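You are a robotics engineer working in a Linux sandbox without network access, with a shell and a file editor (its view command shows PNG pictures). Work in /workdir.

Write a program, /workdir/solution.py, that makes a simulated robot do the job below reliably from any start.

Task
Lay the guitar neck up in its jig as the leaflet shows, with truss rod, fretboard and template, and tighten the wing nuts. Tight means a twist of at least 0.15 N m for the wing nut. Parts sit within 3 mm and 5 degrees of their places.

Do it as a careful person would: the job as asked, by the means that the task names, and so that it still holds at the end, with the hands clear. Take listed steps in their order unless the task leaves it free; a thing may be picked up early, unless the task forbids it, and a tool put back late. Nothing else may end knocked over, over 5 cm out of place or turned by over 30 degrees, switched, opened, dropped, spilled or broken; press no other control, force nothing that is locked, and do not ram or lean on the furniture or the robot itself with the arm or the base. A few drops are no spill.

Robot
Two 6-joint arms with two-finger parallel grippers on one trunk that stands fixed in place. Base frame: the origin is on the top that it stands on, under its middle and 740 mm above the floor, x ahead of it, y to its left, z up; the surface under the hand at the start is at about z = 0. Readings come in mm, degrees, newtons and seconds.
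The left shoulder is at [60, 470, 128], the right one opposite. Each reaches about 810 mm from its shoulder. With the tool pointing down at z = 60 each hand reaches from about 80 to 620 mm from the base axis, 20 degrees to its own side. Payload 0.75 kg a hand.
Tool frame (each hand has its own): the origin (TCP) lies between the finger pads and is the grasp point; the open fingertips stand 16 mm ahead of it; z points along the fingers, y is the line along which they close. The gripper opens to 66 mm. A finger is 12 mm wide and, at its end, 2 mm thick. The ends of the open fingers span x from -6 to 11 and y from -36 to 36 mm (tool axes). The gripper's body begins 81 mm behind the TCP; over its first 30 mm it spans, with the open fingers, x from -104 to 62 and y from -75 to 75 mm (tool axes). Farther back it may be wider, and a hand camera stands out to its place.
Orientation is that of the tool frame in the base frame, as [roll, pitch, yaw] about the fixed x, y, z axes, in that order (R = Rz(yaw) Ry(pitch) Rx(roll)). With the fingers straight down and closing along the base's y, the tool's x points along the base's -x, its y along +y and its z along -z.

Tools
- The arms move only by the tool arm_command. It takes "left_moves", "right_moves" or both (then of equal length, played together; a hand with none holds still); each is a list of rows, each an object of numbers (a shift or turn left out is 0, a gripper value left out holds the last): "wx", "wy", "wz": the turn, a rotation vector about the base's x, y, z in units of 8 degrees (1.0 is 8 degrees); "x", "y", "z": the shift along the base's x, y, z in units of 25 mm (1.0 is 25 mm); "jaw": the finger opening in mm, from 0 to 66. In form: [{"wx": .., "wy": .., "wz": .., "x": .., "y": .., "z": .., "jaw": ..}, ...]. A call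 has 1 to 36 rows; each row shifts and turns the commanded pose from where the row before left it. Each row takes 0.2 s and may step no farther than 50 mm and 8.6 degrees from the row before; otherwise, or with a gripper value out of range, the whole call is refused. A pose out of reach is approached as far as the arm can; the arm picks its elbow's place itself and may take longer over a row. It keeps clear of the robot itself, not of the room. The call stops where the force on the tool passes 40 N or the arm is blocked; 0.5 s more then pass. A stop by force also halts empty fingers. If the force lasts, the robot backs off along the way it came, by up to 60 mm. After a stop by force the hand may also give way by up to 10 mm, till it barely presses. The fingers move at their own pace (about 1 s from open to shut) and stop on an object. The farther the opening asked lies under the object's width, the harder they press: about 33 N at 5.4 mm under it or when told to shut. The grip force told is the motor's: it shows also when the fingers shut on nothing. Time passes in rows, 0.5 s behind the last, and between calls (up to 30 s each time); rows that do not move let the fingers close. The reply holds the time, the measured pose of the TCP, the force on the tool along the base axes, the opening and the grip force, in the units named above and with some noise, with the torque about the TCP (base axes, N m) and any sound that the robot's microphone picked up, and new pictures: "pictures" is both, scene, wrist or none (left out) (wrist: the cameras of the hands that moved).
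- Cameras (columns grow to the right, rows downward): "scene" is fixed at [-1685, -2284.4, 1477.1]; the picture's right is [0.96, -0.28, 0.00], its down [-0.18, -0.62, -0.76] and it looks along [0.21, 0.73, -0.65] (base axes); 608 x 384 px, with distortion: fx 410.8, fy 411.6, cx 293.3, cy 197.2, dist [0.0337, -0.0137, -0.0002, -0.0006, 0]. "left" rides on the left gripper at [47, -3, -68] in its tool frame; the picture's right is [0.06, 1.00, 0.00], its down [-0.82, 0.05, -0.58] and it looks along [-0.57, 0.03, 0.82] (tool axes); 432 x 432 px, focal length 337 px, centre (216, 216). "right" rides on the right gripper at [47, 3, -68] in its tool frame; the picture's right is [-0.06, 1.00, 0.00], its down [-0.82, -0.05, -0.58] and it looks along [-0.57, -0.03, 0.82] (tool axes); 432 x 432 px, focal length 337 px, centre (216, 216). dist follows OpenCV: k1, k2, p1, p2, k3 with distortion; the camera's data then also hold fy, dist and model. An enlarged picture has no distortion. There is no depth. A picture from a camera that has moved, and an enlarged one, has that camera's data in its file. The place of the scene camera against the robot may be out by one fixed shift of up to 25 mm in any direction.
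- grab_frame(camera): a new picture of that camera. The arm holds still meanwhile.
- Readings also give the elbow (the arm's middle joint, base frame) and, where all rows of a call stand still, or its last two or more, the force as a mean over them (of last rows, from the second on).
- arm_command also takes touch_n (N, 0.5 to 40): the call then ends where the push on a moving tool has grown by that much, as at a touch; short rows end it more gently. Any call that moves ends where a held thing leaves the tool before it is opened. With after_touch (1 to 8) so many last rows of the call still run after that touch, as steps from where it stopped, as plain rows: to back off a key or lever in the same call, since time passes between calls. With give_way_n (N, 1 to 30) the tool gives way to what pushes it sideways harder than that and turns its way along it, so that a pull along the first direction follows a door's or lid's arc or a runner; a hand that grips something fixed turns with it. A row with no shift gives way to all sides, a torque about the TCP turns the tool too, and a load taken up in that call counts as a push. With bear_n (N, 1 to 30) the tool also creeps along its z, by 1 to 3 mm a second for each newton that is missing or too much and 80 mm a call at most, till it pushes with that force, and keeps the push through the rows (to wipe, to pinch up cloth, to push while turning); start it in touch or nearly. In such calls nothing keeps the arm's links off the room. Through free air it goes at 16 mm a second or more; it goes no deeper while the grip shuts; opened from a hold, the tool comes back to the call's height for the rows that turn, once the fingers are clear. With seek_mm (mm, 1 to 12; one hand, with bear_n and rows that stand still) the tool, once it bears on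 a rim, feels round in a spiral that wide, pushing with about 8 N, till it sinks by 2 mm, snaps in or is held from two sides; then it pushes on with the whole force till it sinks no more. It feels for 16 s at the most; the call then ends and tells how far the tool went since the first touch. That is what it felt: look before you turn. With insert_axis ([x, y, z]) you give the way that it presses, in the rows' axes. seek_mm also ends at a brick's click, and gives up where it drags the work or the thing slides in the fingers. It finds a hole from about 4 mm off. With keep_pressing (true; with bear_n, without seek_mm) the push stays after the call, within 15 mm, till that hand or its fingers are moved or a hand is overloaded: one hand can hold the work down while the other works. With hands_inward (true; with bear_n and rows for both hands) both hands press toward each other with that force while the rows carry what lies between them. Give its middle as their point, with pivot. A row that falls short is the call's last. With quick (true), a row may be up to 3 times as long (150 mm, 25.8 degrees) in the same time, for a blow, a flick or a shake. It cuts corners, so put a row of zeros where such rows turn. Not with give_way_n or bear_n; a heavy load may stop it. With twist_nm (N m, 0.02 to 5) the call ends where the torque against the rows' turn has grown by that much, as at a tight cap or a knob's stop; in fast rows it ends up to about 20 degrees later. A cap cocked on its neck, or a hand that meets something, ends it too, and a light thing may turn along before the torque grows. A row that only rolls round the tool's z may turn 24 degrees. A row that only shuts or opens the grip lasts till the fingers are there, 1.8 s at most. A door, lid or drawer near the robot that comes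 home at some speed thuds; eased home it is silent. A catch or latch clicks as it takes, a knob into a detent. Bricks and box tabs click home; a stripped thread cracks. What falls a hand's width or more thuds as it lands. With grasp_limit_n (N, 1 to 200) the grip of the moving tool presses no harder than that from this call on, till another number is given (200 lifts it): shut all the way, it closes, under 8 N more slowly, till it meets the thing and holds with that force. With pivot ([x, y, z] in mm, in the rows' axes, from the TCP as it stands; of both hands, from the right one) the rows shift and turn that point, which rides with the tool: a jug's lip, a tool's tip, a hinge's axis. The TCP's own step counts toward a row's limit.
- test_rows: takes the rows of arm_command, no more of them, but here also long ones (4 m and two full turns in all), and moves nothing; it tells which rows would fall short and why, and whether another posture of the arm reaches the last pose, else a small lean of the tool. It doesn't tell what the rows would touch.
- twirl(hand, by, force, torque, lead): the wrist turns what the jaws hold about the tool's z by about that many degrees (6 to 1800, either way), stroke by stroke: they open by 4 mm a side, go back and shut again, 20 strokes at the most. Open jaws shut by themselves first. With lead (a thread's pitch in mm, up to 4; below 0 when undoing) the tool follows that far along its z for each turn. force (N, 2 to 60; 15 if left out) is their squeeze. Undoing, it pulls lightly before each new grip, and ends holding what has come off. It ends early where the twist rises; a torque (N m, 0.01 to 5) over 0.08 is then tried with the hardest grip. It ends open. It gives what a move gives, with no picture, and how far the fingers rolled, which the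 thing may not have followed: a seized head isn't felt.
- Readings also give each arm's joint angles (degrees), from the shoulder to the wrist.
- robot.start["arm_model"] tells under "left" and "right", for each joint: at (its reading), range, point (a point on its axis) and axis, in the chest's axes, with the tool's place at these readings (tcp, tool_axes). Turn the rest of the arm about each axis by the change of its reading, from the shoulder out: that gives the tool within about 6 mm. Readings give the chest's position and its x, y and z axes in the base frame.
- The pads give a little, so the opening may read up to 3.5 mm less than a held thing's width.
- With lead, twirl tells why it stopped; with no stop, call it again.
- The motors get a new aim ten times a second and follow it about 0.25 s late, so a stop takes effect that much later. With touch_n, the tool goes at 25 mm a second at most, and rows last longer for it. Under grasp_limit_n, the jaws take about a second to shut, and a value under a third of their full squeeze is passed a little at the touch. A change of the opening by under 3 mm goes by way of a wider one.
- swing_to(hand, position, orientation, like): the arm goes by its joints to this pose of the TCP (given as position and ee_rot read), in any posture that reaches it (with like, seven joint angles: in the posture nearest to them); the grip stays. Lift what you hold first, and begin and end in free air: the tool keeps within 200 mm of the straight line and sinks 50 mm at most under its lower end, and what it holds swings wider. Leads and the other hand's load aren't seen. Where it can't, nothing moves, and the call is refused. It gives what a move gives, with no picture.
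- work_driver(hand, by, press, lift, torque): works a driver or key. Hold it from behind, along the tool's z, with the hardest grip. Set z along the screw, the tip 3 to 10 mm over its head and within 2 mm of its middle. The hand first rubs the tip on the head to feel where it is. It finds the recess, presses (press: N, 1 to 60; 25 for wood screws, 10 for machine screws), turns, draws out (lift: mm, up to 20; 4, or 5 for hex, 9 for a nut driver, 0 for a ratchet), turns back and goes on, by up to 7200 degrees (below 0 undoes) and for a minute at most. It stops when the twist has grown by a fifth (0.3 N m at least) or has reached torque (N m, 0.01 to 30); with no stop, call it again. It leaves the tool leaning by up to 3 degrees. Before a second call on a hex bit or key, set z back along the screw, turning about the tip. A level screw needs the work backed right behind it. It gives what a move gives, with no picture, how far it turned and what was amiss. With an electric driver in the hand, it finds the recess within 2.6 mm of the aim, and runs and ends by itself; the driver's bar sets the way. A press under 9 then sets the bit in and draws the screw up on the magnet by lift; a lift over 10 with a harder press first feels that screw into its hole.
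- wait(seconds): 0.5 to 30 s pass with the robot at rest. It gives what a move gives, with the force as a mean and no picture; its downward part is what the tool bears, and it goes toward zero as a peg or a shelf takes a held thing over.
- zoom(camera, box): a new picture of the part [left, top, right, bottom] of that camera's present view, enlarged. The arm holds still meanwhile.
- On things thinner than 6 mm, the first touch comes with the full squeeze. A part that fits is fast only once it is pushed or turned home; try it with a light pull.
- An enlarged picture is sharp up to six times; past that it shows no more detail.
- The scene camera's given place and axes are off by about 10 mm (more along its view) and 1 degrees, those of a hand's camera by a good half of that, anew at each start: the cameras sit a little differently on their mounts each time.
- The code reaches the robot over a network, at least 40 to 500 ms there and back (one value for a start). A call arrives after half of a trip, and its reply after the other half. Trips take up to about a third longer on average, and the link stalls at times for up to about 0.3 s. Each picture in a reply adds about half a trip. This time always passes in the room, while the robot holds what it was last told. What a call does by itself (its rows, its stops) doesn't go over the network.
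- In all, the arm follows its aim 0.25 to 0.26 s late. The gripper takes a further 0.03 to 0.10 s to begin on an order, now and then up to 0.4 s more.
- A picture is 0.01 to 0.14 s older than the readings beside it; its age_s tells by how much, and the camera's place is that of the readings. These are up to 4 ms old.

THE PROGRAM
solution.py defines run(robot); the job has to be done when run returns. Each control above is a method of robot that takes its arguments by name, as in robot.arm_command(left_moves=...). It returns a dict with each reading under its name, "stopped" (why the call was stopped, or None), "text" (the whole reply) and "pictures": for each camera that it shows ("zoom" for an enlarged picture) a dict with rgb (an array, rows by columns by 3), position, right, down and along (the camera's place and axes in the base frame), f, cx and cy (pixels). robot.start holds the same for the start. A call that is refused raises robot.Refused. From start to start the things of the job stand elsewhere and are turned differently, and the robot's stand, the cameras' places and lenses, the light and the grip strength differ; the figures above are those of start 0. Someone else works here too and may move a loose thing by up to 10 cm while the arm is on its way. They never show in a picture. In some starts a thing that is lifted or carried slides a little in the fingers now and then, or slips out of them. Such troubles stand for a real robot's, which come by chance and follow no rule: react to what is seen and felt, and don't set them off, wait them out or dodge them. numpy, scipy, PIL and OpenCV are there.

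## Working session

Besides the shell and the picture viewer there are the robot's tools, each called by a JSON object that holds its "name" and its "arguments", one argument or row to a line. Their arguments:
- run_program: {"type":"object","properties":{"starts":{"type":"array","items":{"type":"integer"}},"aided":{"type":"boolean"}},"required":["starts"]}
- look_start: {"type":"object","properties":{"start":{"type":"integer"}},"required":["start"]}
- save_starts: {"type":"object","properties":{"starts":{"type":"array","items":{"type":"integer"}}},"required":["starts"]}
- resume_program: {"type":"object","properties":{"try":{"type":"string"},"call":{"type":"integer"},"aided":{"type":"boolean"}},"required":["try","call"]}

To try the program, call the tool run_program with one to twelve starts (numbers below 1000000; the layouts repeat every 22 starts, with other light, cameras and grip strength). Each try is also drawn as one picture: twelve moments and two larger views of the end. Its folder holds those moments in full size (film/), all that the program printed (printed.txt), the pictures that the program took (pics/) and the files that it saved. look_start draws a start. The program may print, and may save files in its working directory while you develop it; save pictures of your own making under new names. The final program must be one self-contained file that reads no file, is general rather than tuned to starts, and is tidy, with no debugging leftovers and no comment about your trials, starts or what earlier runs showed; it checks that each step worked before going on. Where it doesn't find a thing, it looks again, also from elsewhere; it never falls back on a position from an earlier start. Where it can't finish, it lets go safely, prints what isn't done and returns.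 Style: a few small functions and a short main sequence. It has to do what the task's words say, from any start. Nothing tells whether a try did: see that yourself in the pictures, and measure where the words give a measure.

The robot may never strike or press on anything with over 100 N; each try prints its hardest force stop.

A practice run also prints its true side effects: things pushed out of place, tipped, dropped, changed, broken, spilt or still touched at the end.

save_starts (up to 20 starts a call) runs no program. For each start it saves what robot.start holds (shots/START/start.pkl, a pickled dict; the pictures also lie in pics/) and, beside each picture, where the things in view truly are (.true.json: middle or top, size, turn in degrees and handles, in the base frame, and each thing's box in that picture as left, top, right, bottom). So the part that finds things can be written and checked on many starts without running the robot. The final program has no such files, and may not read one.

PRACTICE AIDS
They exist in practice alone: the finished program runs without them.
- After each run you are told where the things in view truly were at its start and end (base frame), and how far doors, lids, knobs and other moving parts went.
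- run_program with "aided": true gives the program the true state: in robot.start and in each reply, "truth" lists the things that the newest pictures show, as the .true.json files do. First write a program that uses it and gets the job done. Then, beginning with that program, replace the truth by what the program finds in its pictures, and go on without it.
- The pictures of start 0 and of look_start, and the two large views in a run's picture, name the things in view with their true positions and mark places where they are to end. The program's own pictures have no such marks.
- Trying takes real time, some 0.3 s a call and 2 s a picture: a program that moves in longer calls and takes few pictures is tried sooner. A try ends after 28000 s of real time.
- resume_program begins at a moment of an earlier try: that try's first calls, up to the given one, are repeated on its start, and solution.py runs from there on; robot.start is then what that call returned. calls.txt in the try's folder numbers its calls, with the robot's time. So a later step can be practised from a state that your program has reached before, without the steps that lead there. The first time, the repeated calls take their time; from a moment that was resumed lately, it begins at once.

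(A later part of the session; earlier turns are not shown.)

```bash
cd /workdir; cat src/c_vision.py src/d_world.py
```

```text
# ---------------------------------------------------------------- matching shapes to pictures

def log_colours(rgb):
    logs = np.log(np.float32(rgb) + 4)
    return np.dstack([logs[..., 0] - logs[..., 1], logs[..., 2] - logs[..., 1], logs.mean(-1)])


def bench_colour(images):
    """The commonest near-grey colour."""
    pixels = np.vstack([log_colours(cv2.blur(rgb, (3, 3))).reshape(-1, 3) for rgb in images])
    pixels = pixels[(pixels[:, 2] > 4.3) & (pixels[:, 2] < 5.45)]
    counts = cv2.GaussianBlur(np.histogram2d(*pixels[:, :2].T, bins=60, range=[[-.3, .3]] * 2)[0], (0, 0), 2)[:38]
    peak = np.array(np.unravel_index(counts.argmax(), counts.shape)) / 100 - .295
    return np.float32(np.median(pixels[abs(pixels[:, :2] - peak).max(1) < .05], 0))


def misfit(seen, colours):
    """Squared distance of pixels from these colours; where the picture is burnt out the hue counts less."""
    slack = COLOUR_SPREAD[colours] + seen[..., 3:] * np.float32([.1, .03, .05])
    return (((seen[..., :3] - COLOUR_MEAN[colours]) / slack) ** 2).sum(-1)


class Picture:
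    """A hand camera's picture, with the state of the arm that took it."""

    def __init__(self, data, hand, joints, opening, bench):
        self.hand, self.joints, self.fingers = hand, joints, finger_shape(opening)
        self.f, self.centre, self.size = data['f'], np.array([data['cx'], data['cy']]), len(data['rgb'])
        rgb = cv2.GaussianBlur(np.float32(data['rgb']), (0, 0), .6)
        self.colours = np.dstack([log_colours(rgb) - bench, np.clip(rgb.max(-1) / 10 - 24.2, 0, 1)])
        grey = (abs(self.colours[..., :2]).max(-1) < .04) & (abs(self.colours[..., 2]) < .5)
        if grey.mean() > .05:
            self.colours[..., 2] -= .7 * np.median(self.colours[grey, 2])
        self.maps = {}

    def project(self, points):
        return points[..., :2] / np.maximum(points[..., 2:], 1) * self.f + self.centre

    def slopes(self, points, origin):
        """Pixels by which points move, per twist about origin."""
        shift = np.dstack([np.tile(np.eye(2), (len(points), 1, 1)), -points[:, :2] / points[:, 2:]])
        shift *= self.f / points[:, 2:, None]
        return np.dstack([shift, np.cross((points - origin)[:, None], shift)])

    def classes(self):
        """Per pixel, how much it looks like each material. Steel is told by grey detail, black by a dark dot."""
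        likely = np.exp(-misfit(self.colours[..., None, :], slice(None)) / 2) / COLOUR_SPREAD.prod(1)
        likely[..., COLOUR['steel']] /= 10
        shares = likely / (likely.sum(-1, keepdims=True) + .05)
        for alike in ([COLOUR['wood'], COLOUR['pine']], [COLOUR['white'], COLOUR['maple']]):
            shares[..., alike] = shares[..., alike].sum(-1, keepdims=True)
        light = np.ascontiguousarray(self.colours[..., 2])
        detail = light - (cv2.medianBlur(np.uint8(np.clip(light * 50 + 150, 0, 255)), 41) / 50 - 3)
        grey = np.exp(-(norm(cv2.blur(self.colours[..., :2], (5, 5)), axis=-1) / .14) ** 4)
        shares[..., COLOUR['steel']] = grey * np.clip(cv2.blur(abs(detail), (3, 3)) / .15 - .3, 0, 1)
        filled = cv2.morphologyEx(light, cv2.MORPH_CLOSE, cv2.getStructuringElement(cv2.MORPH_ELLIPSE, (17, 17)))
        shares[..., COLOUR['black']] = np.clip((filled - light) / .5 - .4, 0, 1)
        robot = cv2.morphologyEx(np.uint8(light < -.8), cv2.MORPH_OPEN, np.ones((19, 19), np.uint8))
        return np.float32((shares - .3) * (cv2.dilate(robot, np.ones((9, 9), np.uint8)) == 0)[..., None])

    def likeness(self, pixels, colours, blur=0):
        """How much the pixels look like these colours: from -0.3 to 0.7, and 0 where they cannot be seen."""
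        if not self.maps:
            self.maps[0] = np.pad(self.classes(), ((1, 1), (1, 1), (0, 0)))
        if blur not in self.maps:
            self.maps = {0: self.maps[0], blur: cv2.blur(self.maps[0], (blur, blur), borderType=cv2.BORDER_REPLICATE)}
        cells = np.clip(pixels + 1, 0, self.size + 1).astype(int)
        return self.maps[blur][cells[..., 1], cells[..., 0], colours]


def hidden(points, solids):
    """Which points, in the camera's frame, lie behind a solid."""
    ends = points * (1 - 4 / norm(points, axis=1, keepdims=True))
    behind = np.zeros(len(points), bool)
    for planes in solids:
        rate = ends @ planes[:, :3].T + 1e-9
        cut = -planes[:, 3] / rate
        behind |= np.where(rate < 0, cut, 0).max(1) < np.where(rate > 0, cut, 1).min(1).clip(None, 1)
    return behind


def visible_edges(picture, shape, T, solids):
    """The shape's edge points that show when it lies at T in the camera's frame, some 4 px apart."""
    rows = shape.edges
    point, (outward, tangent, depth) = apply(T, rows[:, :3]), (rows[:, k:k + 3] @ T[:3, :3].T for k in (3, 6, 9))
    kind, colour = rows[:, 13], rows[:, 12].astype(int)
    curved = kind == ROUND
    across = np.cross(tangent[curved], point[curved])
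    outward[curved] = across / norm(across, axis=1, keepdims=True) * rows[curved, 9:10]
    point[curved] += outward[curved]
    pixel = picture.project(point)
    normal = (picture.project(point + tangent / 10) - pixel)[:, ::-1] * [1, -1]
    normal *= np.sign(((picture.project(point + outward / 10) - pixel) * normal).sum(1))[:, None]
    normal /= norm(normal, axis=1, keepdims=True) + 1e-9
    flank = ((picture.project(point + depth) - pixel) * normal).sum(1)
    shows = (flank < .7) | curved | (kind == CREASE) & (flank > 3.5)
    k = np.flatnonzero(shows & (point[:, 2] > 20) & (abs(pixel - picture.size / 2) < picture.size / 2 - 4).all(1))
    cell = np.c_[pixel[k] // 4, (np.arctan2(*normal[k].T) * 2 / np.pi + .3) % 4 // 1] @ [1, 500, 250000]
    k = k[np.unique(cell, return_index=True)[1]]
    k = k[~hidden(point[k], solids)]
    darker = (kind == CREASE) & (flank > 1) | (kind == HOLE)
    return pixel[k], normal[k], picture.slopes(point[k], T[:3, 3]), colour[k], darker[k]


def find_edges(picture, pixel, normal, colour, darker, reach):
    """Along each normal: how well each step of colour suits the edge, and how far out it lies."""
    steps = np.arange(-reach - 3, reach + 3.01, .5)
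    grid = pixel[:, None] + normal[:, None] * steps[:, None] - .5
    along = (normal[:, ::-1] * [1, -1])[:, None]
    seen = sum(cv2.remap(picture.colours, *np.float32(grid + along * k).transpose(2, 0, 1), cv2.INTER_LINEAR,
                         borderMode=cv2.BORDER_REPLICATE) for k in (-1, 0, 1)) / 3

    def at(values, shift):
        return values[:, 6 + shift:len(steps) - 6 + shift]

    strange, seen = misfit(seen, colour[:, None]), seen[..., :3]
    rgb = np.exp(seen @ np.float32([[2, -1, -1], [-1, -1, 2], [3, 3, 3]]) / 3)
    slope = norm(at(rgb, 1) - at(rgb, -1), axis=-1)
    before, after = np.roll(slope, 1, 1), np.roll(slope, -1, 1)
    contrast = norm((at(seen, 3) - at(seen, -3)) * [2, 2, 1], axis=-1)
    leaves = np.where(darker[:, None], at(seen, 4)[..., 2] < at(seen, -4)[..., 2] - .08,
                      (at(strange, 4) > at(strange, -4) + 1.5) | np.isin(colour, METALS)[:, None])
    merit = ((slope >= before) & (slope > after) & leaves) * np.clip(contrast / .3 - .3, 0, 1)
    merit /= 1 + (np.minimum(at(strange, -4), at(strange, -6)) / 12) ** 3
    merit[:, [0, -1]] = 0
    fraction = (before - after) / 4 / np.minimum(before - 2 * slope + after, -1e-6)
    return merit, steps[6:-6] + np.clip(fraction, -.3, .3), at(seen, 0)[..., 2].max(1) < -.95


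def rough_fit(picture, shape, T, prior, solids, blur):
    """The twist, drawn from the prior, that best puts the shape's spots on their colours."""
    points = apply(T, shape.spots[:, :3])
    shows = (points[:, 2] > 30) & ~hidden(points, solids)
    shows &= (abs(picture.project(points) - picture.size / 2) < .6 * picture.size).all(1)
    points, colours, weights = points[shows], shape.spots[shows, 3].astype(int), shape.spots[shows, 4]
    pixel, slopes = picture.project(points), picture.slopes(points, T[:3, 3])
    mean, cov, random = np.zeros(6), prior, np.random.default_rng(0)
    for blur in [b for b in (25, 17, 11, 7) if b <= blur] + [5, 5, 5]:
        tries = random.multivariate_normal(mean, cov, 1500, check_valid='ignore')
        score = picture.likeness(pixel + np.tensordot(tries, slopes, (1, 2)), colours, blur) @ weights
        best = tries[np.argsort((tries @ inv(prior) * tries).sum(1) / 4 - score)[:50]]
        mean, cov = best.mean(0), np.cov(best.T) * 1.5
    return mean


def fit(picture, shape, T, prior, solids):
    """Fits a shape expected at T. Gives the information on its twist (matrix and vector) and the share of the edges
    that agree, taken in the direction where it is least; None if too little of the shape should show."""
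    slopes = visible_edges(picture, shape, T, solids)[2]
    if len(slopes) < 12:
        return None
    doubt = np.sqrt(np.percentile((slopes @ prior * slopes).sum(2).max(1), 80))
    twist, reach = np.zeros(7), np.clip(2.5 * doubt + 2, 4, 44)
    if doubt > 6 and len(shape.spots):
        twist[:6], reach = rough_fit(picture, shape, T, prior, solids, doubt * 1.5), 12
    stiffness = block_diag(inv(prior), 6)       # the seventh unknown is by how many px all edges seem to swell
    for reach in np.geomspace(reach, 3, 2 + int(np.log2(reach / 3))).round():
        pixel, normal, both_ways, colour, darker = visible_edges(picture, shape, moved(T, twist), solids)
        if len(pixel) < 12:
            return None
        merit, offset, covered = find_edges(picture, pixel, normal, colour, darker, reach)
        slopes, rows = np.c_[np.einsum('ni,nij->nj', normal, both_ways), ~darker], np.arange(len(pixel))
        offset += (slopes[:, :6] @ twist[:6])[:, None]
        for width in np.geomspace(reach / 1.5, reach / 4, 4):
            weight = merit / (1 + ((offset - (slopes @ twist)[:, None]) / width) ** 2) ** 2
            pick = weight.argmax(1)
            matrix, vector = (slopes.T * weight[rows, pick]) @ slopes, slopes.T @ (weight * offset)[rows, pick]
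            twist = np.linalg.solve(matrix + stiffness, vector)
    agree = (merit[rows, pick] > .15) & (abs(offset[rows, pick] - slopes @ twist) < 1.5)
    if (agree | ~covered).sum() < 12:
        return None
    floor = 2 * np.einsum('nij,nik->jk', both_ways, both_ways) / len(pixel) + 1e-3 * np.eye(6)
    share = eigvalsh(*(slopes[k, :6].T @ slopes[k, :6] + floor for k in (agree, agree | ~covered)))[0]
    share = min(share / shape.clarity, agree.mean() * 2)
    swell = matrix[:6, 6] / (matrix[6, 6] + stiffness[6, 6])
    return matrix[:6, :6] - np.outer(swell, matrix[6, :6]), vector[:6] - swell * vector[6], share


def sweep(picture, shape, T, reach):
    """Tries a small two-sided shape at every turn about its z and every shift across the view of up to reach mm.
    Gives the best share of its edges that lie on steps of brightness, with that shift in pixels and that turn."""
    light, span = np.ascontiguousarray(picture.colours[..., 2]), int(reach * picture.f / T[2, 3])
    steps = abs(np.dstack([cv2.Sobel(light, -1, 1, 0), cv2.Sobel(light, -1, 0, 1)]) @ np.float32(circle(0, 0, 1)[:8]).T)
    steps = cv2.blur(np.clip((steps - 2 * np.roll(steps, 4, -1)) / .3 - .3, 0, 1), (3, 3))
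    steps, best = np.pad(steps.transpose(2, 0, 1), ((0, 0), (span, span), (span, span))), (0, None, 0)
    for yaw in range(-88, 90, 4):
        pixel, normal = visible_edges(picture, shape, T @ flat(0, 0, 0, yaw), [])[:2]
        directions = np.int32(np.round(np.arctan2(normal[:, 1], normal[:, 0]) * 8 / np.pi)) % 8
        score = np.zeros((2 * span + 1,) * 2)
        for (u, v), direction in zip(np.int32(pixel), directions):
            score += steps[direction, v:v + len(score), u:u + len(score)] / max(len(pixel), 30)
        if score.max() > best[0]:
            best = score.max(), np.array(np.unravel_index(score.argmax(), score.shape))[::-1] - span, yaw
    return best


def mosaic(views, grid, layers, blur):
    """For each (height, colour), a map over the grid of x and y of how well it suits the sharpest picture."""
    maps, best = {layer: np.zeros(grid.shape[:2], np.float32) for layer in layers}, np.zeros(grid.shape[:2])
    for picture, camera in views:
        for k, (z, colour) in enumerate(layers):
            points = apply(inv(camera), np.dstack([grid, np.full(best.shape, z)]))
            pixels = picture.project(points)
            if k == 0:
                sharpness = picture.f * (camera[2, 3] - z) / norm(points, axis=-1) ** 3
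                better = (sharpness > best) & (points[..., 2] > 30) & (picture.likeness(pixels, 0) != 0)
                best[better] = sharpness[better]
            maps[z, colour][better] = picture.likeness(pixels[better], int(colour), blur)
    return maps


def search(views, shape, height, area):
    """Where in the area (low x, low y, high x, high y) a shape may lie level at that height: a list of (score, pose),
    best first. A full match scores about 1."""
    spots, weights = shape.spots, shape.spots[:, 4] / (np.where(shape.spots[:, 4] > 0, .7, -.3) @ shape.spots[:, 4])
    radius = norm(spots[:, :2], axis=1).max()
    cell = np.clip(radius / 30, 1.5, 3.5)
    margin = int(radius / cell) + 2
    xs, ys = (np.arange(area[k] - margin * cell, area[k + 2] + margin * cell, cell) for k in (0, 1))
    layers = [(round(height + z), colour) for z, colour in spots[:, 2:4]]
    maps = mosaic(views, np.dstack(np.meshgrid(xs, ys, indexing='ij')), sorted(set(layers)), 3)
    rows, columns = len(xs) - 2 * margin, len(ys) - 2 * margin
    best, best_yaw = np.full((rows, columns), -1.), np.zeros((rows, columns))
    for yaw in np.arange(0, 360, min(12, 130 * cell / radius)):
        score = np.zeros((rows, columns), np.float32)
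        cells = np.int32(np.round(spots[:, :2] @ rot('z', yaw)[:2, :2].T / cell)) + margin
        for (i, j), layer, weight in zip(cells, layers, weights):
            cv2.scaleAdd(maps[layer][i:i + rows, j:j + columns], weight, score, score)
        best_yaw[score > best] = yaw
        best = np.maximum(best, score)
    found, apart = [], int(22 / cell)
    while len(found) < 10 and best.max() > 0:
        i, j = np.unravel_index(best.argmax(), best.shape)
        found.append((best[i, j], flat(xs[i + margin], ys[j + margin], height, best_yaw[i, j])))
        best[max(i - apart, 0):i + apart, max(j - apart, 0):j + apart] = 0
    return found


# ---------------------------------------------------------------- where things are

OFFSET_SPREAD = np.array([.6, 1.5, 2.5, 1.5, 2, 3])      # degrees between the joints and their readings
PLAY_SPREAD = np.array([.06, .1, .15, .15, .2, .15])     # the part of that which changes with posture and load
GOOD = .35                                               # share of edges that makes a match


def given_mount(hand):
    return pose([47, -2.8 * SIDE[hand], -68], rot('xyz', [-35.07, 0, 90 - 3.41 * SIDE[hand]]))


class World:
    """A tree of frames (bench, hands, cameras, parts) with one covariance over all their errors."""

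    def __init__(self, chains, joints):
        self.chains, self.joints = chains, joints
        self.value, self.parent, self.slot, self.cov = {}, {}, {}, np.zeros((0, 0))
        self.empty_spots, self.homes = [], {}       # where a search went wrong; the places each part was taken from
        for hand in SIDE:
            self.put((hand, 'offset'), np.zeros(6), OFFSET_SPREAD)
            self.put((hand, 'play'), np.zeros(6), PLAY_SPREAD)
            self.put((hand, 'camera'), given_mount(hand), spread(5, .6), hand)

    def put(self, name, value, deviations, parent=None):
        """Enters a thing, or forgets what was known of it."""
        if name not in self.slot:
            self.slot[name] = slice(len(self.cov), len(self.cov) + 6)
            self.cov = np.pad(self.cov, (0, 6))
        self.value[name], self.parent[name] = value, parent
        self.cov[self.slot[name]] = self.cov[:, self.slot[name]] = 0
        self.loosen(name, deviations)

    def loosen(self, name, deviations, axes=np.eye(3)):
        axes = block_diag(axes, axes)
        self.cov[self.slot[name], self.slot[name]] += axes * np.square(deviations) @ axes.T

    def snapshot(self):
        return copy.deepcopy((self.value, self.parent, self.slot, self.cov, self.joints))

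    def restore(self, snapshot):
        self.value, self.parent, self.slot, self.cov, self.joints = snapshot

    def parts(self):
        return [name for name in self.value if isinstance(name, str)]

    def offsets(self, hand):
        return self.value[hand, 'offset'] + self.value[hand, 'play']

    def follow(self, hand, joints, change=0):
        """Takes new joint readings; the farther the arm went, the less of its play is still known."""
        keep, slot = np.exp(-norm(joints - self.joints[hand]) / 40 - change - .01), self.slot[hand, 'play']
        self.joints[hand] = joints
        self.value[hand, 'play'] *= keep
        self.cov[slot] *= keep
        self.cov[:, slot] *= keep
        self.loosen((hand, 'play'), PLAY_SPREAD * np.sqrt(1 - keep ** 2))

    def frame(self, name):
        """A thing's pose in the base frame, and its twist per error of the state."""
        slopes = np.zeros((6, len(self.cov)))
        if name is None:
            return np.eye(4), slopes
        if name in SIDE:
            T, J = self.chains[name].forward(self.joints[name] + self.offsets(name))
            slopes[:, self.slot[name, 'offset']] = slopes[:, self.slot[name, 'play']] = J
            return T, slopes
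        base, slopes = self.frame(self.parent[name])
        T = base @ self.value[name]
        slopes = lever(base, T) @ slopes
        slopes[:, self.slot[name]] += block_diag(base[:3, :3], base[:3, :3])
        return T, slopes

    def relative(self, name, to):
        (T, slopes), (base, base_slopes) = self.frame(name), self.frame(to)
        return inv(base) @ T, block_diag(base[:3, :3], base[:3, :3]).T @ (slopes - lever(base, T) @ base_slopes)

    def __getitem__(self, name):
        return self.frame(name)[0]

    def attach(self, name, parent):
        """From now on the thing moves with that parent."""
        self.value[name], slopes = self.relative(name, parent)
        self.parent[name], change = parent, np.eye(len(self.cov))
        change[self.slot[name]] = slopes
        self.cov = change @ self.cov @ change.T

    def learn(self, slopes, matrix, vector):
        gain = self.cov @ slopes.T @ inv(matrix @ slopes @ self.cov @ slopes.T + np.eye(len(matrix)))
        step = gain @ vector
        self.cov -= gain @ matrix @ slopes @ self.cov
        self.cov = (self.cov + self.cov.T) / 2
        for name, value in self.value.items():
            self.value[name] = moved(value, step[self.slot[name]]) if value.ndim == 2 else value + step[self.slot[name]]

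    def assume(self, name, to, T, deviations):
        """Takes it as known that a thing lies at T against another."""
        now, slopes = self.relative(name, to)
        self.learn(slopes, np.diag(deviations ** -2.), twist_to(T, now) / deviations ** 2)

    def solids(self, picture, part):
        """All that can hide a part's edges, as planes in the camera's frame; other things count a little larger."""
        camera = self[picture.hand, 'camera']
        things = [(SHAPES[kind_of(name)], name) for name in self.parts()] + [(picture.fingers, picture.hand)]
        growth = {name: 2.5 for name in self.parts() if self.parent[name] == part} | {part: -.3, self.parent[part]: -.8}
        views = [(shape, inv(self[name]) @ camera, growth.get(name, .8)) for shape, name in things]
        return [planes @ view - [0, 0, 0, grow] for shape, view, grow in views for planes in shape.solids]

    def match(self, picture, name, shape, solids):
        """Learns from a shape in a picture. Gives the share of its edges found, or None if too few should show."""
        T, slopes = self.relative(name, (picture.hand, 'camera'))
        noise = np.diag(spread(.12, .04) ** 2)
        result = fit(picture, shape, T, slopes @ self.cov @ slopes.T + noise, solids)
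        if result is None:
            return None
        matrix, vector, share = result
        if share > GOOD:
            damping = inv(np.eye(6) + matrix @ noise)
            self.learn(slopes, damping @ matrix, damping @ vector)
        return share

    def see(self, picture, parts=None):
        """Learns from the parts in a picture, the large and well-known ones first, and from nuts only when held."""
        self.follow(picture.hand, picture.joints)
        parts = parts or [part for part in self.parts() if kind_of(part) != 'nut' or self.parent[part] in SIDE]
        parts = sorted(parts, key=lambda part: list(SHAPES).index(kind_of(part)))
        return {part: self.match(picture, part, SHAPES[kind_of(part)], self.solids(picture, part)) for part in parts}

    def see_nut(self, picture, nut, doubt):
        """Learns where an upright nut lies and how it is turned. Tells whether it shows."""
        self.see(picture)
        T, slopes = self.relative(nut, (picture.hand, 'camera'))
        score, shift, yaw = sweep(picture, SHAPES['nut'], T, 14)
        if score > GOOD:
            self.loosen(nut, doubt)
            self.learn(picture.slopes(apply(T, [(0, 0, 10)]), T[:3, 3])[0] @ slopes, np.eye(2), shift)
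            self.value[nut] = self.value[nut] @ flat(0, 0, 0, yaw)
        return score > GOOD

    def camera_of(self, picture):
        tool = self.chains[picture.hand].forward(picture.joints + self.value[picture.hand, 'offset'])[0]
        return tool @ self.value[picture.hand, 'camera']
```

```bash
cd /workdir; cat src/e_arm.py src/f_find.py
```

```text
# ---------------------------------------------------------------- moving an arm

REACH = 598                                           # shoulder to wrist, with the elbow still a little bent
CLEAR = 150                                           # at this height a hand and its load clear all on the bench
RUN_UP = np.array([1.2, 2.2, 1.8, 1.5, -1.5, 2])      # degrees of travel that take up the friction of each joint
LAG = np.array([-.28, .25, .05, -.18, .15, -.27])     # usual degrees from aim to reading after such a run-up
BACKLASH = np.array([.55, 1.1, 1.3, .35, -.4, .5])    # how much more a joint trails when it goes the other way
BODY = np.array(list(product((-104, -20, 62), (-75, 0, 75), [-81])))
FREE_VIEW = 22                                        # degrees from the tool's z at which the fingers hide least


def row_between(start, end):
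    twist = twist_to(end, start)
    return dict(zip(('x', 'y', 'z', 'wx', 'wy', 'wz'), np.r_[twist[:3] / 25, np.degrees(twist[3:]) / 8].tolist()))


class Arm:
    """An arm with its gripper and camera. It takes true poses; aim holds the joint angles told to the motors."""

    def __init__(self, robot, world, hand):
        self.robot, self.world, self.hand, self.chain = robot, world, hand, world.chains[hand]
        self.shoulder, self.aim, self.lag = self.chain.points[1], self.chain.home, LAG
        self.bench, self.adrift, self.clockwise = None, True, np.sign(self.chain.axes[5] @ self.chain.tool[:3, 2])
        tool = self.read(robot.start)
        self.camera_shift = robot.start['pictures'][hand]['position'] - (tool @ given_mount(hand))[:3, 3]

    @property
    def tool(self):
        return self.world[self.hand]

    @property
    def roll(self):
        """The wrist's turn, clockwise as seen from behind the fingers."""
        return self.world.joints[self.hand][5] * self.clockwise

    @property
    def give(self):
        """By how many mm something holds the tool above its aim."""
        return (self.chain.forward(self.world.joints[self.hand] - self.lag)[0] - self.chain.forward(self.aim)[0])[2, 3]

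    @property
    def is_up(self):
        return self.tool[2, 3] > CLEAR - 18

    def read(self, reply):
        tool = pose(reply[f'{self.hand}_position'], rot('xyz', reply[f'{self.hand}_ee_rot']))
        self.world.follow(self.hand, self.chain.inverse(tool, np.array(reply[f'{self.hand}_joint angles'])[JOINTS])[0])
        self.opening = reply[f'{self.hand}_width']
        self.stopped = reply.get('stopped') or ('out of reach' if 'out of reach' in reply.get('text', '') else None)
        return tool

    def joints_for(self, T, seed=None):
        return self.chain.inverse(T, seed)[0] - self.world.offsets(self.hand) - self.lag

    def strain(self, T, wound=False):
        """How awkward a pose is; infinite where it is out of reach. A wound wrist is ready for a long clockwise turn."""
        stretch = norm(apply(T, [0, 0, -200]) - self.shoulder)
        if stretch > REACH or norm(apply(T, BODY)[:, :2] - self.shoulder[:2], axis=1).min() < 72:
            return np.inf
        roll = (self.chain.guess(T)[5] + 180) % 360 - 180
        return max(0, stretch - 520) / 40 + (abs(roll + 130 * self.clockwise) if wound else max(0, abs(roll) - 110)) / 20

    def reaches(self, T):
        q, miss = self.chain.inverse(T)
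        return self.strain(T) < np.inf and miss < .1 and abs(q[5]) < 163 and 15 < q[4] < 120

    def overhead(self, T):
        """The pose lifted clear of the bench, and drawn toward the shoulder if it would be out of reach."""
        T = raised(T, max(0, CLEAR - T[2, 3]))
        wrist = apply(T, [0, 0, -200]) - self.shoulder
        return flat(*wrist[:2] * min(0, np.sqrt(REACH ** 2 - wrist[2] ** 2) / norm(wrist[:2]) - 1), 0) @ T

    def rows_to(self, start, end, step, turn):
        """How many rows lie between two aims, at that many mm and degrees a row."""
        twist = twist_to(self.chain.forward(end)[0], self.chain.forward(start)[0])
        return max(norm(twist[:3]) / step, np.degrees(norm(twist[3:])) / turn) + 1e-6

    def send(self, aims, jaw=None, **options):
        """Plays a row for each aim, or more where one would be too long. Tells whether all of them ran."""
        turn = 24 if options.get('quick') else 8.4
        aims = np.vstack([np.linspace(a, b, 2 + int(self.rows_to(a, b, 48, turn)))[1:]
                          for a, b in zip([self.aim, *aims], aims)])
        for batch in np.array_split(aims, -(-len(aims) // 36)):
            poses = [self.chain.forward(q)[0] for q in [self.aim, *batch]]
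            rows = [row_between(*pair) for pair in zip(poses, poses[1:])]
            if jaw is not None:
                rows[0]['jaw'] = jaw
            self.read(self.robot.arm_command(**{f'{self.hand}_moves': rows}, **options))
            self.aim = batch[-1]
            if self.stopped:
                self.aim, self.adrift = self.world.joints[self.hand] - self.lag, True
                break
        return not self.stopped

    def glide(self, path, step=45, turn=8, **options):
        """Eases along a path of aims, by at most step mm and turn degrees a row."""
        path = np.vstack([self.aim] + [np.linspace(a, b, 2 + int(abs(b - a).max() / 3))[1:]
                                       for a, b in zip([self.aim, *path], path)])
        length = np.cumsum([0] + [self.rows_to(a, b, step, turn) for a, b in zip(path, path[1:])])
        count = np.arange(1, int(length[-1] + 1.7) + 2)
        marks = np.cumsum(np.minimum(np.minimum(count, count[::-1]), 2.5))
        marks *= length[-1] / marks[-1]
        return self.send(np.transpose([np.interp(marks, length, joint) for joint in path.T]), **options)

    def straight(self, start, end, seed):
        """Aims along the straight line between two poses, with each joint's backlash taken up."""
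        twist, aims = twist_to(end, start), [seed]
        for share in np.linspace(0, 1, 2 + int(norm(twist[:3]) / 20)):
            aims.append(self.joints_for(moved(start, twist * share), aims[-1]))
        against = np.clip(.5 - 2.5 * np.gradient(aims[1:], axis=0) * np.sign(RUN_UP), 0, 1)
        return list(aims[1:] - BACKLASH * against)

    def shift(self, T, **options):
        return self.glide(self.straight(self.tool, T, self.aim), **options)

    def lift(self, height):
        return self.shift(raised(self.tool, height), step=12)

    def sunk(self, depth):
        return self.chain.inverse(raised(self.chain.forward(self.aim)[0], -depth), self.aim)[0]

    def lower(self, depth, step=5):
        """Lowers the aim, wherever the tool is; what stops the tool is pressed the harder."""
        return self.glide([self.sunk(part) for part in np.linspace(0, depth, 2 + int(abs(depth) / 10))[1:]], step=step)

    def swing(self, T):
        """Goes quickly to a pose in free air."""
        q = self.joints_for(T)
        aim = self.chain.forward(q)[0]
        try:
            self.read(self.robot.swing_to(
                hand=self.hand, position=aim[:3, 3].tolist(), like=np.insert(q, 2, 0).tolist(),
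                orientation=Rotation.from_matrix(aim[:3, :3]).as_euler('xyz', degrees=True).tolist()))
        except self.robot.Refused:
            return self.glide([q])
        self.aim, self.adrift = self.world.joints[self.hand] - self.lag if self.stopped else q, bool(self.stopped)
        return not self.stopped

    def rise(self):
        return self.is_up or self.shift(self.overhead(self.tool))

    def travel(self, T):
        """Up, over and down to a pose."""
        return self.rise() and self.swing(self.overhead(T)) and (T[2, 3] > CLEAR - 1 or self.shift(T))

    def settle(self, T, tolerance, radius=0, tries=4):
        """Comes to a pose by the same run-up again and again, until all within radius of the tool is that near."""
        if self.adrift:
            self.swing(self.tool)
        for attempt in range(tries):
            q = self.joints_for(T, self.aim)
            if not self.send([q - RUN_UP * share for share in (1, 1, .66, .33, 0)]):
                return False
            change = (self.world.joints[self.hand] - q - self.lag) * max(.5, 1 - .3 * attempt)
            self.lag = np.clip(self.lag + change, LAG - 1.5, LAG + 1.5)
            miss = twist_to(T, self.tool)
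            if np.hypot(norm(miss[:2]), miss[5] * radius) < tolerance:
                break
        return True

    def set_jaw(self, opening):
        self.send([self.aim] * 2, jaw=opening)

    def viewpoint(self, point, distance, slant=4, avoid=None):
        """A pose from which the camera sees a point, if it can at that slant, with the tool well away from avoid."""
        yaw = np.degrees(np.arctan2(*(point - self.shoulder)[1::-1]))
        for slant in sorted(range(4, 65, 6), key=lambda angle: abs(angle - slant)):
            turn = rot('yz', [FREE_VIEW - slant, yaw]) @ DOWN[:3, :3]
            sight, nearest = turn @ rot('y', -FREE_VIEW)[:, 2], point - turn @ given_mount(self.hand)[:3, 3]
            T = pose(nearest - sight * max(distance, (nearest[2] - CLEAR) / sight[2]), turn)
            if self.reaches(T) and (avoid is None or norm(T[:2, 3] - avoid[:2]) > 260):
                return T

    def park(self):
        spot = flat(270, 400 * SIDE[self.hand], 220) @ DOWN
        if norm(self.tool[:3, 3] - spot[:3, 3]) > 30:
            self.travel(spot)

    def shoot(self, point=None, radius=0):
        """A picture's data; with a point, an enlarged picture of what lies within radius of it."""
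        if point is None:
            return self.robot.grab_frame(camera=self.hand)['pictures'][self.hand]
        whole = self.robot.start['pictures'][self.hand]
        seen, size = apply(inv(self.world[self.hand, 'camera']), point), len(whole['rgb'])
        half = int(np.clip(radius * whole['f'] / seen[2], size / 12, size / 2))
        centre = np.int32(np.clip(seen[:2] / seen[2] * whole['f'] + size / 2, half, size - half))
        return self.robot.zoom(camera=self.hand, box=np.r_[centre - half, centre + half].tolist())['pictures']['zoom']

    def develop(self, data):
        axes = Rotation.from_matrix(np.transpose([data['right'], data['down'], data['along']])).as_matrix()
        tool = pose(data['position'] - self.camera_shift, axes) @ inv(given_mount(self.hand))
        joints = self.chain.inverse(tool, self.world.joints[self.hand])[0]
        return Picture(data, self.hand, joints, self.opening, self.bench)

    def look(self, point=None, radius=0):
        """Learns from a new picture. Gives, for each part that should show, the share of its edges found."""
        return self.world.see(self.develop(self.shoot(point, radius)))

    def inspect(self, part, doubt, zoom=0):
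        """Looks at a part that may have moved by about doubt; if it does not match, allows for four times as much."""
        picture = self.develop(self.shoot(self.world[part][:3, 3], zoom) if zoom else self.shoot())
        if kind_of(part) == 'nut' and self.world.parent[part] != self.hand:
            return self.world.see_nut(picture, part, doubt)
        self.world.loosen(part, doubt)
        share, before = self.world.see(picture)[part], self.world.snapshot()
        if share is not None and share <= GOOD:
            self.world.loosen(part, 4 * doubt)
            share = self.world.see(picture, [part])[part]
            if not share or share <= GOOD:
                self.world.restore(before)
        return share is not None and share > GOOD
# ---------------------------------------------------------------- finding the parts

BARS, NUTS, PINS = ([f'{kind} {k}' for k in range(count)] for kind, count in (('bar', 2), ('nut', 4), ('pin', 2)))
LOOSE = [['neck'], ['board'], ['rod'], ['template'], ['block'], BARS, NUTS]
LEAST_SCORE = dict(jig=.2, neck=.5, rod=.6, board=.5, template=.28, bar=.55, block=.6, nut=.73)
LIES_AT = dict(rod=REST_TOP, board=REST_TOP, template=REST_TOP)
BENCH = (50, -600, 690, 680)
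# x, y, z, yaw and pitch of the left hand for pictures that cover its half of the bench
SURVEY = [(290, 145, 250, -29, 18), (428, 276, 224, -6, 19), (479, 584, 343, -90, 16), (269, 477, 305, 108, 29),
          (169, 174, 366, 89, 32)]
SECOND_SURVEY = [(370, 145, 312, -154, 21), (395, 585, 279, -20, 21), (471, 320, 373, 142, 33),
                 (236, 445, 294, 98, 28), (112, 148, 323, -4, 12)]


def survey(arms, views):
    """Pictures of the whole bench."""
    pictures = []
    for arm in arms:
        side, shots = SIDE[arm.hand], []
        for x, y, z, yaw, pitch in views:
            arm.travel(pose([x, y * side, z], rot('yz', [pitch, yaw * side])) @ DOWN)
            shots.append(arm.shoot())
        arm.park()
        if arm.bench is None:
            arm.bench = bench_colour([shot['rgb'] for shot in shots])
        pictures += [arm.develop(shot) for shot in shots]
    return pictures


def covers(world, part, point, margin):
    """Whether a point lies over a part's outline."""
    corners = SHAPES[kind_of(part)].edges[:, :2]
    inside = apply(inv(world[part]), point)[:2]
    return (inside > corners.min(0) - margin).all() and (inside < corners.max(0) + margin).all()


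def locate(world, pictures, parts, area=BENCH):
    """Searches the pictures for like parts that lie on the bench, and enters them. Gives those still missing.
    Their edges must bear a find out, except for nuts, which are too small for that from afar."""
    kind, missing = kind_of(parts[0]), list(parts)
    found = search([(picture, world.camera_of(picture)) for picture in pictures], SHAPES[kind], LIES_AT.get(kind, 0), area)
    found = [(score - .1 * sum(norm(T[:2, 3] - spot) < 15 for spot in world.empty_spots), T) for score, T in found]
    for score, T in sorted(found, key=lambda find: -find[0]):
        if score < LEAST_SCORE[kind] or not missing:
            break
        others = [other for other in world.parts() if other not in missing + PINS]
        if any(covers(world, other, T[:3, 3], 6) for other in others) or norm(abs(T[:2, 3]) - [60, 470]) < 105:
            continue
        before, part = world.snapshot(), missing[0]
        if part in world.parts() and kind == 'block' and abs(yaw_of(inv(world[part]) @ T)) > 90:
            T = T @ flat(0, 0, 0, 180)
        shift, turn = dict(jig=(20, 3), nut=(6, 15)).get(kind, (6, 4))
        world.put(part, T, spread([shift, shift, .1], [.03, .03, turn]))
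        shares = [1] if kind == 'nut' else [world.see(picture, [part])[part] or 0 for picture in pictures]
        for hand, joints in before[-1].items():
            world.follow(hand, joints)
        if max(shares) > .45:
            missing.remove(part)
        else:
            world.restore(before)
    return missing


def find_all(world, arms):
    wanted = [['jig'], *LOOSE]
    for views in (SURVEY, SECOND_SURVEY):
        pictures = survey(arms, views)
        for picture in pictures[::3]:
            world.match(picture, picture.hand, picture.fingers, [])
        wanted = [missing for parts in wanted if (missing := locate(world, pictures, parts))]
        if not wanted:
            break
    else:
        raise Trouble(f'not found: {", ".join(sum(wanted, []))}')
    for pin, y in zip(PINS, (22, -22)):
        world.put(pin, flat(0, y, BLOCK_THICK / 2), spread(.3, .5), 'block')


def find_again(world, arms, arm, part):
    """Looks for a part that is not where it was thought to be: round that place first, then all over the bench."""
    spot = world[part][:2, 3]
    view = arm.viewpoint(np.r_[spot, 0], 330)
    if view is not None and arm.travel(view):
        if not locate(world, [arm.develop(arm.shoot())], [part], np.r_[spot - 140, spot + 140]):
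            return
    world.empty_spots.append(spot)
    arm.park()
    for views in (SECOND_SURVEY, SURVEY):
        if not locate(world, survey(arms, views), [part]):
            return
    raise Trouble(f'{part} is lost')
```

```bash
cd /workdir; cat src/g_take.py src/h_place.py
```

```text
# ---------------------------------------------------------------- taking a part

FINGER_TIP = 16.5
LEAFLET = 210       # the hands keep from going farther than this past the jig, where the leaflet leans
Grip = namedtuple('Grip', 'x y height yaw slack width opening top')    # height of the fingertips; slack along them
GRIPS = dict(
    neck=Grip(9, 0, 3, 0, 16, 51.3, 66, NECK_THICK), rod=Grip(0, 0, 4.5, 0, 0, 5.8, 24, 9),
    board=Grip(0, 0, .8, 0, 0, 49.5, 66, BOARD_THICK), template=Grip(0, 1.5, .8, 4, 0, 54, 66, BOARD_THICK),
    bar=Grip(0, 0, 4, 90, 16, 24, 42, BAR_THICK), block=Grip(0, 0, 4, 90, 0, 32, 54, 35),
    pin=Grip(0, 0, 17, 0, 0, 6, 24, PIN_LENGTH), nut=Grip(0, 0, 2.5, 0, 0, 14.2, 34, 18))
RADIUS = dict(neck=330, rod=214, board=210, template=65, bar=46, block=45, pin=0, nut=0)
Plan = namedtuple('Plan', 'arm grip leaning target')


def grips(kind, upright):
    """Ways to hold a part: cost, the tool's pose against it, and that pose leaning to reach farther."""
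    grip = GRIPS[kind]
    slides, spins = np.unique(np.linspace(-grip.slack, grip.slack, 5)), range(0, 360, 30 if kind == 'pin' else 180)
    for slide, spin, tilt, lean in product(slides, spins, [0] if upright else range(-30, 31, 10), (0, -6, 6, -12, 12)):
        place = flat(grip.x, grip.y, grip.height + abs(tilt) / 15, grip.yaw) @ flat(slide, 0, 0, spin)
        tool, leaning = (place @ pose([0, 0, 0], rot('xy', [angle, tilt])) @ DOWN @ flat(0, 0, -FINGER_TIP)
                         for angle in (0, lean))
        if not lean or RADIUS[kind] < 50 and kind != 'pin':
            yield abs(slide) / 10 + abs(tilt) / 5 + abs(lean) / 1.5, tool, raised(leaning, abs(lean) / 5)


def clashes(world, part, tool):
    """Whether the open gripper would come near another part."""
    points = np.vstack([apply(world[other], SHAPES[kind_of(other)].edges[:, :3])
                        for other in world.parts() if other != part and world.parent[other] != part])
    points = apply(inv(tool), points[points[:, 2] > apply(tool, [0, 0, FINGER_TIP])[2] + 1])
    gripper = finger_shape(GRIPS[kind_of(part)].opening)
    gripper.solid(BODY[:, :2], -111, -81)
    return any((points @ planes[:, :3].T + planes[:, 3]).max(1).min(initial=9) < 4.5 for planes in gripper.solids)


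def plan(world, arms, part, targets, upright=False):
    """The easiest way for one arm to bring a part to one of the targets, or None."""
    options, source, leaflet = [], world[part], world['jig'][0, 3] + LEAFLET
    for arm, (cost, grip, leaning) in product(arms, grips(kind_of(part), upright)):
        cost += arm.strain(raised(source @ leaning, 45))
        cost += max(0, (apply(source @ leaning, BODY) @ [1, 0, -.36]).max() - leaflet) / 15
        if cost < np.inf:
            options += [(cost + arm.strain(raised(target @ grip, 30), upright), Plan(arm, grip, leaning, target))
                        for target in targets]
    options = sorted((option for option in options if option[0] < np.inf), key=lambda option: option[0])
    reachable = (way for _, way in options if way.arm.reaches(source @ way.leaning)
                 and way.arm.reaches(way.target @ way.grip))
    best = None
    for way in islice(reachable, 40):
        if not clashes(world, part, source @ way.leaning) and not clashes(world, part, way.target @ way.grip):
            return way
        best = best or way
    return best


def clear_the_way(arms, arm):
    for other in arms:
        if other is not arm:
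            other.park()


def is_there(world, arm, part, shift, turn):
    """Looks whether a part lies about where it should, and learns just where."""
    part = 'block' if world.parent[part] == 'block' else part
    return arm.inspect(part, spread([shift, shift, .1], [.05, .05, turn]), zoom=70 * (kind_of(part) == 'nut'))


def holds(arm, part):
    width = GRIPS[kind_of(part)].width
    return max(width - 6, width / 2) < arm.opening < width + 5


def let_go(world, arm, part):
    """Opens the fingers and draws the hand up and away."""
    if world.parent[part] == arm.hand:
        world.attach(part, None)
    arm.set_jaw(max(GRIPS[kind_of(part)].opening, min(round(arm.opening), 66)))
    arm.lift(45)
    arm.shift(arm.overhead(arm.tool), jaw=66)


def take(world, way, part):
    """Grips a part and lifts it a little. Tells whether that worked."""
    arm, kind = way.arm, kind_of(part)
    grip = GRIPS[kind]
    arm.shift(raised(world[part] @ way.leaning, 40), jaw=grip.opening)
    if not is_there(world, arm, part, 1.5, 1):
        return False
    tool = world[part] @ way.leaning
    world.homes.setdefault(part, []).append(world[part])
    if not arm.settle(raised(tool, grip.top - grip.height + 5), .5 if kind == 'nut' else .9, min(RADIUS[kind], 60)):
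        return False
    arm.lower(arm.tool[2, 3] - tool[2, 3] - .4)
    world.attach(part, arm.hand)
    arm.set_jaw(0)
    if holds(arm, part):
        shift, turn = dict(template=(1, 8), nut=(.4, 8)).get(kind, (.4, .4))
        world.loosen(part, spread([2 if kind == 'template' else .5, 4, .5], [8, 1.5, 4]))
        world.assume(part, arm.hand, inv(way.grip), spread([99, shift, 99], [.8, 99, turn]))
        arm.lift(45)
    return holds(arm, part)


def fetch(world, arms, part, targets, upright=False):
    """Picks a part up so that it can be brought to one of the targets. Gives the plan, or None if there is none."""
    for _ in range(8):
        way, planned = plan(world, arms, part, targets, upright), world[part]
        if way is None:
            return None
        clear_the_way(arms, way.arm)
        if way.arm.travel(way.arm.overhead(planned @ way.leaning)) and is_there(world, way.arm, part, 3, 2):
            if (abs(twist_to(world[part], planned)) > spread(12, 12)).any():
                continue
            if take(world, way, part):
                return way
        recover(world, arms, way.arm, part)
    raise Trouble(f'{part} cannot be picked up')


def recover(world, arms, arm, part):
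    """Finds a part again that was missed, moved or lost from the fingers."""
    if arm.opening < 60 or not arm.is_up:
        let_go(world, arm, part)
    find_again(world, arms, arm, 'block' if world.parent[part] == 'block' else part)
# ---------------------------------------------------------------- putting a part in its place

# depth: from the first touch down to the place; fall: how far above it the fingers have to let go;
# blind: whether the held part hides what it has to fit on
Seat = namedtuple('Seat', 'base pose depth spins fall blind', defaults=([0], 0, False))
# The neck's direction, and where its middle has to be then to pass the mast and the left arm's base.
TURNING = np.array([(-90, 240, 20), (-55, 220, 30), (-30, 190, 110), (0, 185, 190), (25, 195, 260), (37, 245, 305),
                    (45, 270, 295), (55, 290, 220), (90, 285, 140)])


def turning_path(arm, start, end):
    """Aims that carry the neck round, end for end."""
    aims, last, side = [arm.joints_for(start)], arm.joints_for(end), SIDE[arm.hand]
    way = np.sign(yaw_of(arm.chain.forward((aims[0] + last) / 2)[0] @ inv(start)))
    for direction in np.linspace(-90, 90, 25) * way:
        T = flat(0, 0, 0, direction - 90 * way) @ end
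        x, y = (np.interp(direction * side, TURNING[:, 0], column) for column in TURNING.T[1:])
        T[:2, 3] = x, y * side
        aims.append(arm.joints_for(T, aims[-1]))
    return aims + [last]


def holding(world, part, T):
    """The tool's pose that puts the held part at T."""
    return T @ inv(world.value[part])


def recheck(arm, part, shift, turn, zoom=0):
    """Looks how a part sits in the fingers."""
    return arm.inspect(part, spread([shift, shift / 4, shift], [turn / 3, turn, turn / 3]), zoom)


def bring(world, arm, part, T):
    """Carries the held part to a pose. A long part goes slowly and is kept level."""
    if RADIUS[kind_of(part)] < 100:
        return arm.travel(holding(world, part, T))
    recheck(arm, part, 1.5, 2)
    now, end = world[part], holding(world, part, T)
    start, over = (arm.overhead(X) for X in (holding(world, part, flat(*now[:3, 3], yaw_of(now))), end))
    turned = abs(yaw_of(inv(now) @ T)) > 90
    path = arm.straight(arm.tool, start, arm.aim)
    path += turning_path(arm, start, over) if turned else [arm.joints_for(over)]
    return arm.glide(path + arm.straight(over, end, path[-1]), step=25, turn=5)


def watch_end(world, arms, arm, part):
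    """Brings the free hand's camera to the near end of a long part. Gives that arm and the point it sees."""
    helper, radius = next(other for other in arms if other is not arm), RADIUS[kind_of(part)]
    ends = apply(world[part], [(radius - 20, 0, 0), (20 - radius, 0, 0)])
    point = ends[norm(ends - helper.shoulder, axis=1).argmin()]
    view = helper.viewpoint(point, 300, avoid=arm.tool[:3, 3]) if radius > 100 else None
    if view is not None and helper.travel(view):
        helper.look()
        return helper, point
    return None, None


def feel_round(arm, radius):
    """Rubs the held part round in a widening spiral, so that it drops in where it fits."""
    T, aims = arm.chain.forward(arm.aim)[0], []
    for k, width in enumerate(np.r_[np.linspace(2, 6.5, 32), 4, 2, 0]):
        x, y, yaw = width * np.array([np.cos(k * .7), np.sin(k * .7), np.sin(k * .43) * (radius > 0) / max(radius, 150)])
        aims.append(arm.chain.inverse(moved(T, np.array([x, y, 0, 0, 0, yaw])), arm.aim)[0])
    arm.send(aims)


def insert(world, arm, part, seat):
    """Lowers the held part into its seat bit by bit, feeling round where it stops short. Tells whether it is in."""
    def height():
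        return (world[part] - world[seat.base] @ seat.pose)[2, 3] - seat.fall

    aimed = height()
    while height() > 1.5:
        goal = max(min(height(), seat.depth - seat.fall + 1) - 6, -3)
        if not arm.lower(aimed - goal, step=3):
            return False
        aimed, reached = goal, height()
        if reached > goal + 4.5:
            if seat.fall and reached < 3.2:
                break
            feel_round(arm, RADIUS[kind_of(part)])
            if height() > max(reached - 1.5, 1.5):
                return height() < 3
    return True


def line_up(world, arms, arm, part, seat):
    """Brings the held part just over its seat."""
    def over(gap):
        return holding(world, part, raised(world[seat.base] @ seat.pose, seat.depth + gap))

    radius = RADIUS[kind_of(part)]
    if seat.base == 'neck':
        world.loosen('neck', spread([.5, .5, .1], [.03, .02, .1]))
    recheck(arm, part, 1.5, 2)
    helper, point = watch_end(world, arms, arm, part)
    arm.settle(over(5), 2, radius)
    recheck(arm, part, .3, .2)
    if helper:
        helper.look(point, 80)
    elif radius < 50:
        recheck(arm, part, .2, .2, zoom=32 + radius)
    return holds(arm, part) and arm.settle(over(3), .45, radius, tries=5)


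def is_seated(world, arm, part, seat):
    """Looks from the side whether a part lies in its seat."""
    kind, seen = kind_of(part), False
    corners, radius = SHAPES[kind].edges[:, :3], RADIUS[kind]
    world.put(part, seat.pose, spread([1, .6, 3], [1, .8, .2]), seat.base)
    for slant, distance in ((40, 170), (22, 200), (52, 230)):
        view = arm.viewpoint(world[part][:3, 3], distance + radius / 2, slant)
        if view is not None and arm.travel(view):
            seen |= arm.inspect(part, spread([.5, .3, 1], [.2, .2, .1]), zoom=60 * (radius == 0))
        if seen and abs(apply(world.value[part], corners) - apply(seat.pose, corners)).max() < 3.2:
            world.assume(part, seat.base, seat.pose, spread([1, 1, .2], [.2, .05, 1]))
            return True
    return False


def middle_spots(world, part):
    """Places for a part on the bench between the arms, as far as can be from the other things."""
    points = np.vstack([apply(world[other], SHAPES[kind_of(other)].edges[:, :3])
                        for other in world.parts() if part not in (other, world.parent[other])])[:, :2]
    x, y = max(product(range(170, 250, 15), range(-80, 81, 20)),
               key=lambda spot: min(norm(points - spot, axis=1).min(), 95) - norm(np.subtract(spot, (225, 0))) / 6)
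    return [flat(x, y, 0, yaw) for yaw in range(0, 360, 30)]


def put_down(world, arm, part, place):
    """Lays the held part on the bench or on its rest. Tells whether it lies there."""
    if not bring(world, arm, part, raised(place, 40)) or not holds(arm, part):
        return False
    recheck(arm, part, 1.5, 2)
    arm.settle(holding(world, part, raised(place, 8)), 3)
    arm.lower(world[part][2, 3] - place[2, 3] + 3)
    let_go(world, arm, part)
    world.put(part, flat(*world[part][:2, 3], place[2, 3], yaw_of(world[part])), spread([1, 1, .1], [.03, .03, 1]))
    return is_there(world, arm, part, 2, 3)


def move_to(world, arms, part, places):
    """Takes a part to one of these places on the bench."""
    for _ in range(4):
        way = fetch(world, arms, part, places)
        if way is None:
            break
        if put_down(world, way.arm, part, way.target):
            return
        recover(world, arms, way.arm, part)
    raise Trouble(f'{part} cannot be set down')


def preview(world, arms, seat):
    """Looks at a seat with an empty hand, since the neck may have shifted between its stops."""
    point = (world[seat.base] @ seat.pose)[:3, 3]
    arm = min(arms, key=lambda arm: norm(arm.shoulder - point))
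    view = arm.viewpoint(point, 230)
    clear_the_way(arms, arm)
    if view is not None and arm.travel(view):
        world.loosen('board', spread([.5, .3, 0], 0))
        arm.inspect(seat.base, spread([1, .7, .1], [.03, .02, .15]))


def lower_into(world, arms, arm, part, seat):
    """Carries the held part to its seat and tries a few times to get it in."""
    for attempt in range(4):
        over = raised(world[seat.base] @ seat.pose, seat.depth + 25)
        if not (arm.lift(25) if attempt else bring(world, arm, part, over)) or not holds(arm, part):
            return False
        if line_up(world, arms, arm, part, seat) and insert(world, arm, part, seat) and holds(arm, part):
            return True
    return False


def present(world, arms, part, seat):
    """Brings a part into its seat, by way of the bench's middle if no arm reaches both. Gives the arm that holds it
    there and the seat as the part is turned."""
    for _ in range(5):
        if seat.blind:
            preview(world, arms, seat)
        seats = [seat._replace(pose=seat.pose @ flat(0, 0, 0, spin)) for spin in seat.spins]
        targets = [world[seat.base] @ turned.pose for turned in seats]
        way = fetch(world, arms, part, targets, kind_of(part) == 'nut')
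        if way is None:
            load = 'block' if world.parent[part] == 'block' else part
            move_to(world, arms, load, middle_spots(world, load))
            continue
        turned = next(turned for turned, target in zip(seats, targets) if target is way.target)
        if lower_into(world, arms, way.arm, part, turned):
            return way.arm, turned
        if holds(way.arm, part) and kind_of(part) == 'pin':
            break
        if not (holds(way.arm, part) and way.arm.lift(45) and put_down(world, way.arm, part, world.homes[part][-1])):
            recover(world, arms, way.arm, part)
    raise Trouble(f'{part} does not go in')


def fit_in(world, arms, part, seat):
    """Puts a part in its seat and sees that it lies there."""
    for _ in range(4):
        arm, turned = present(world, arms, part, seat)
        let_go(world, arm, part)
        if is_seated(world, arm, part, turned):
            return
    raise Trouble(f'{part} does not lie right')
```

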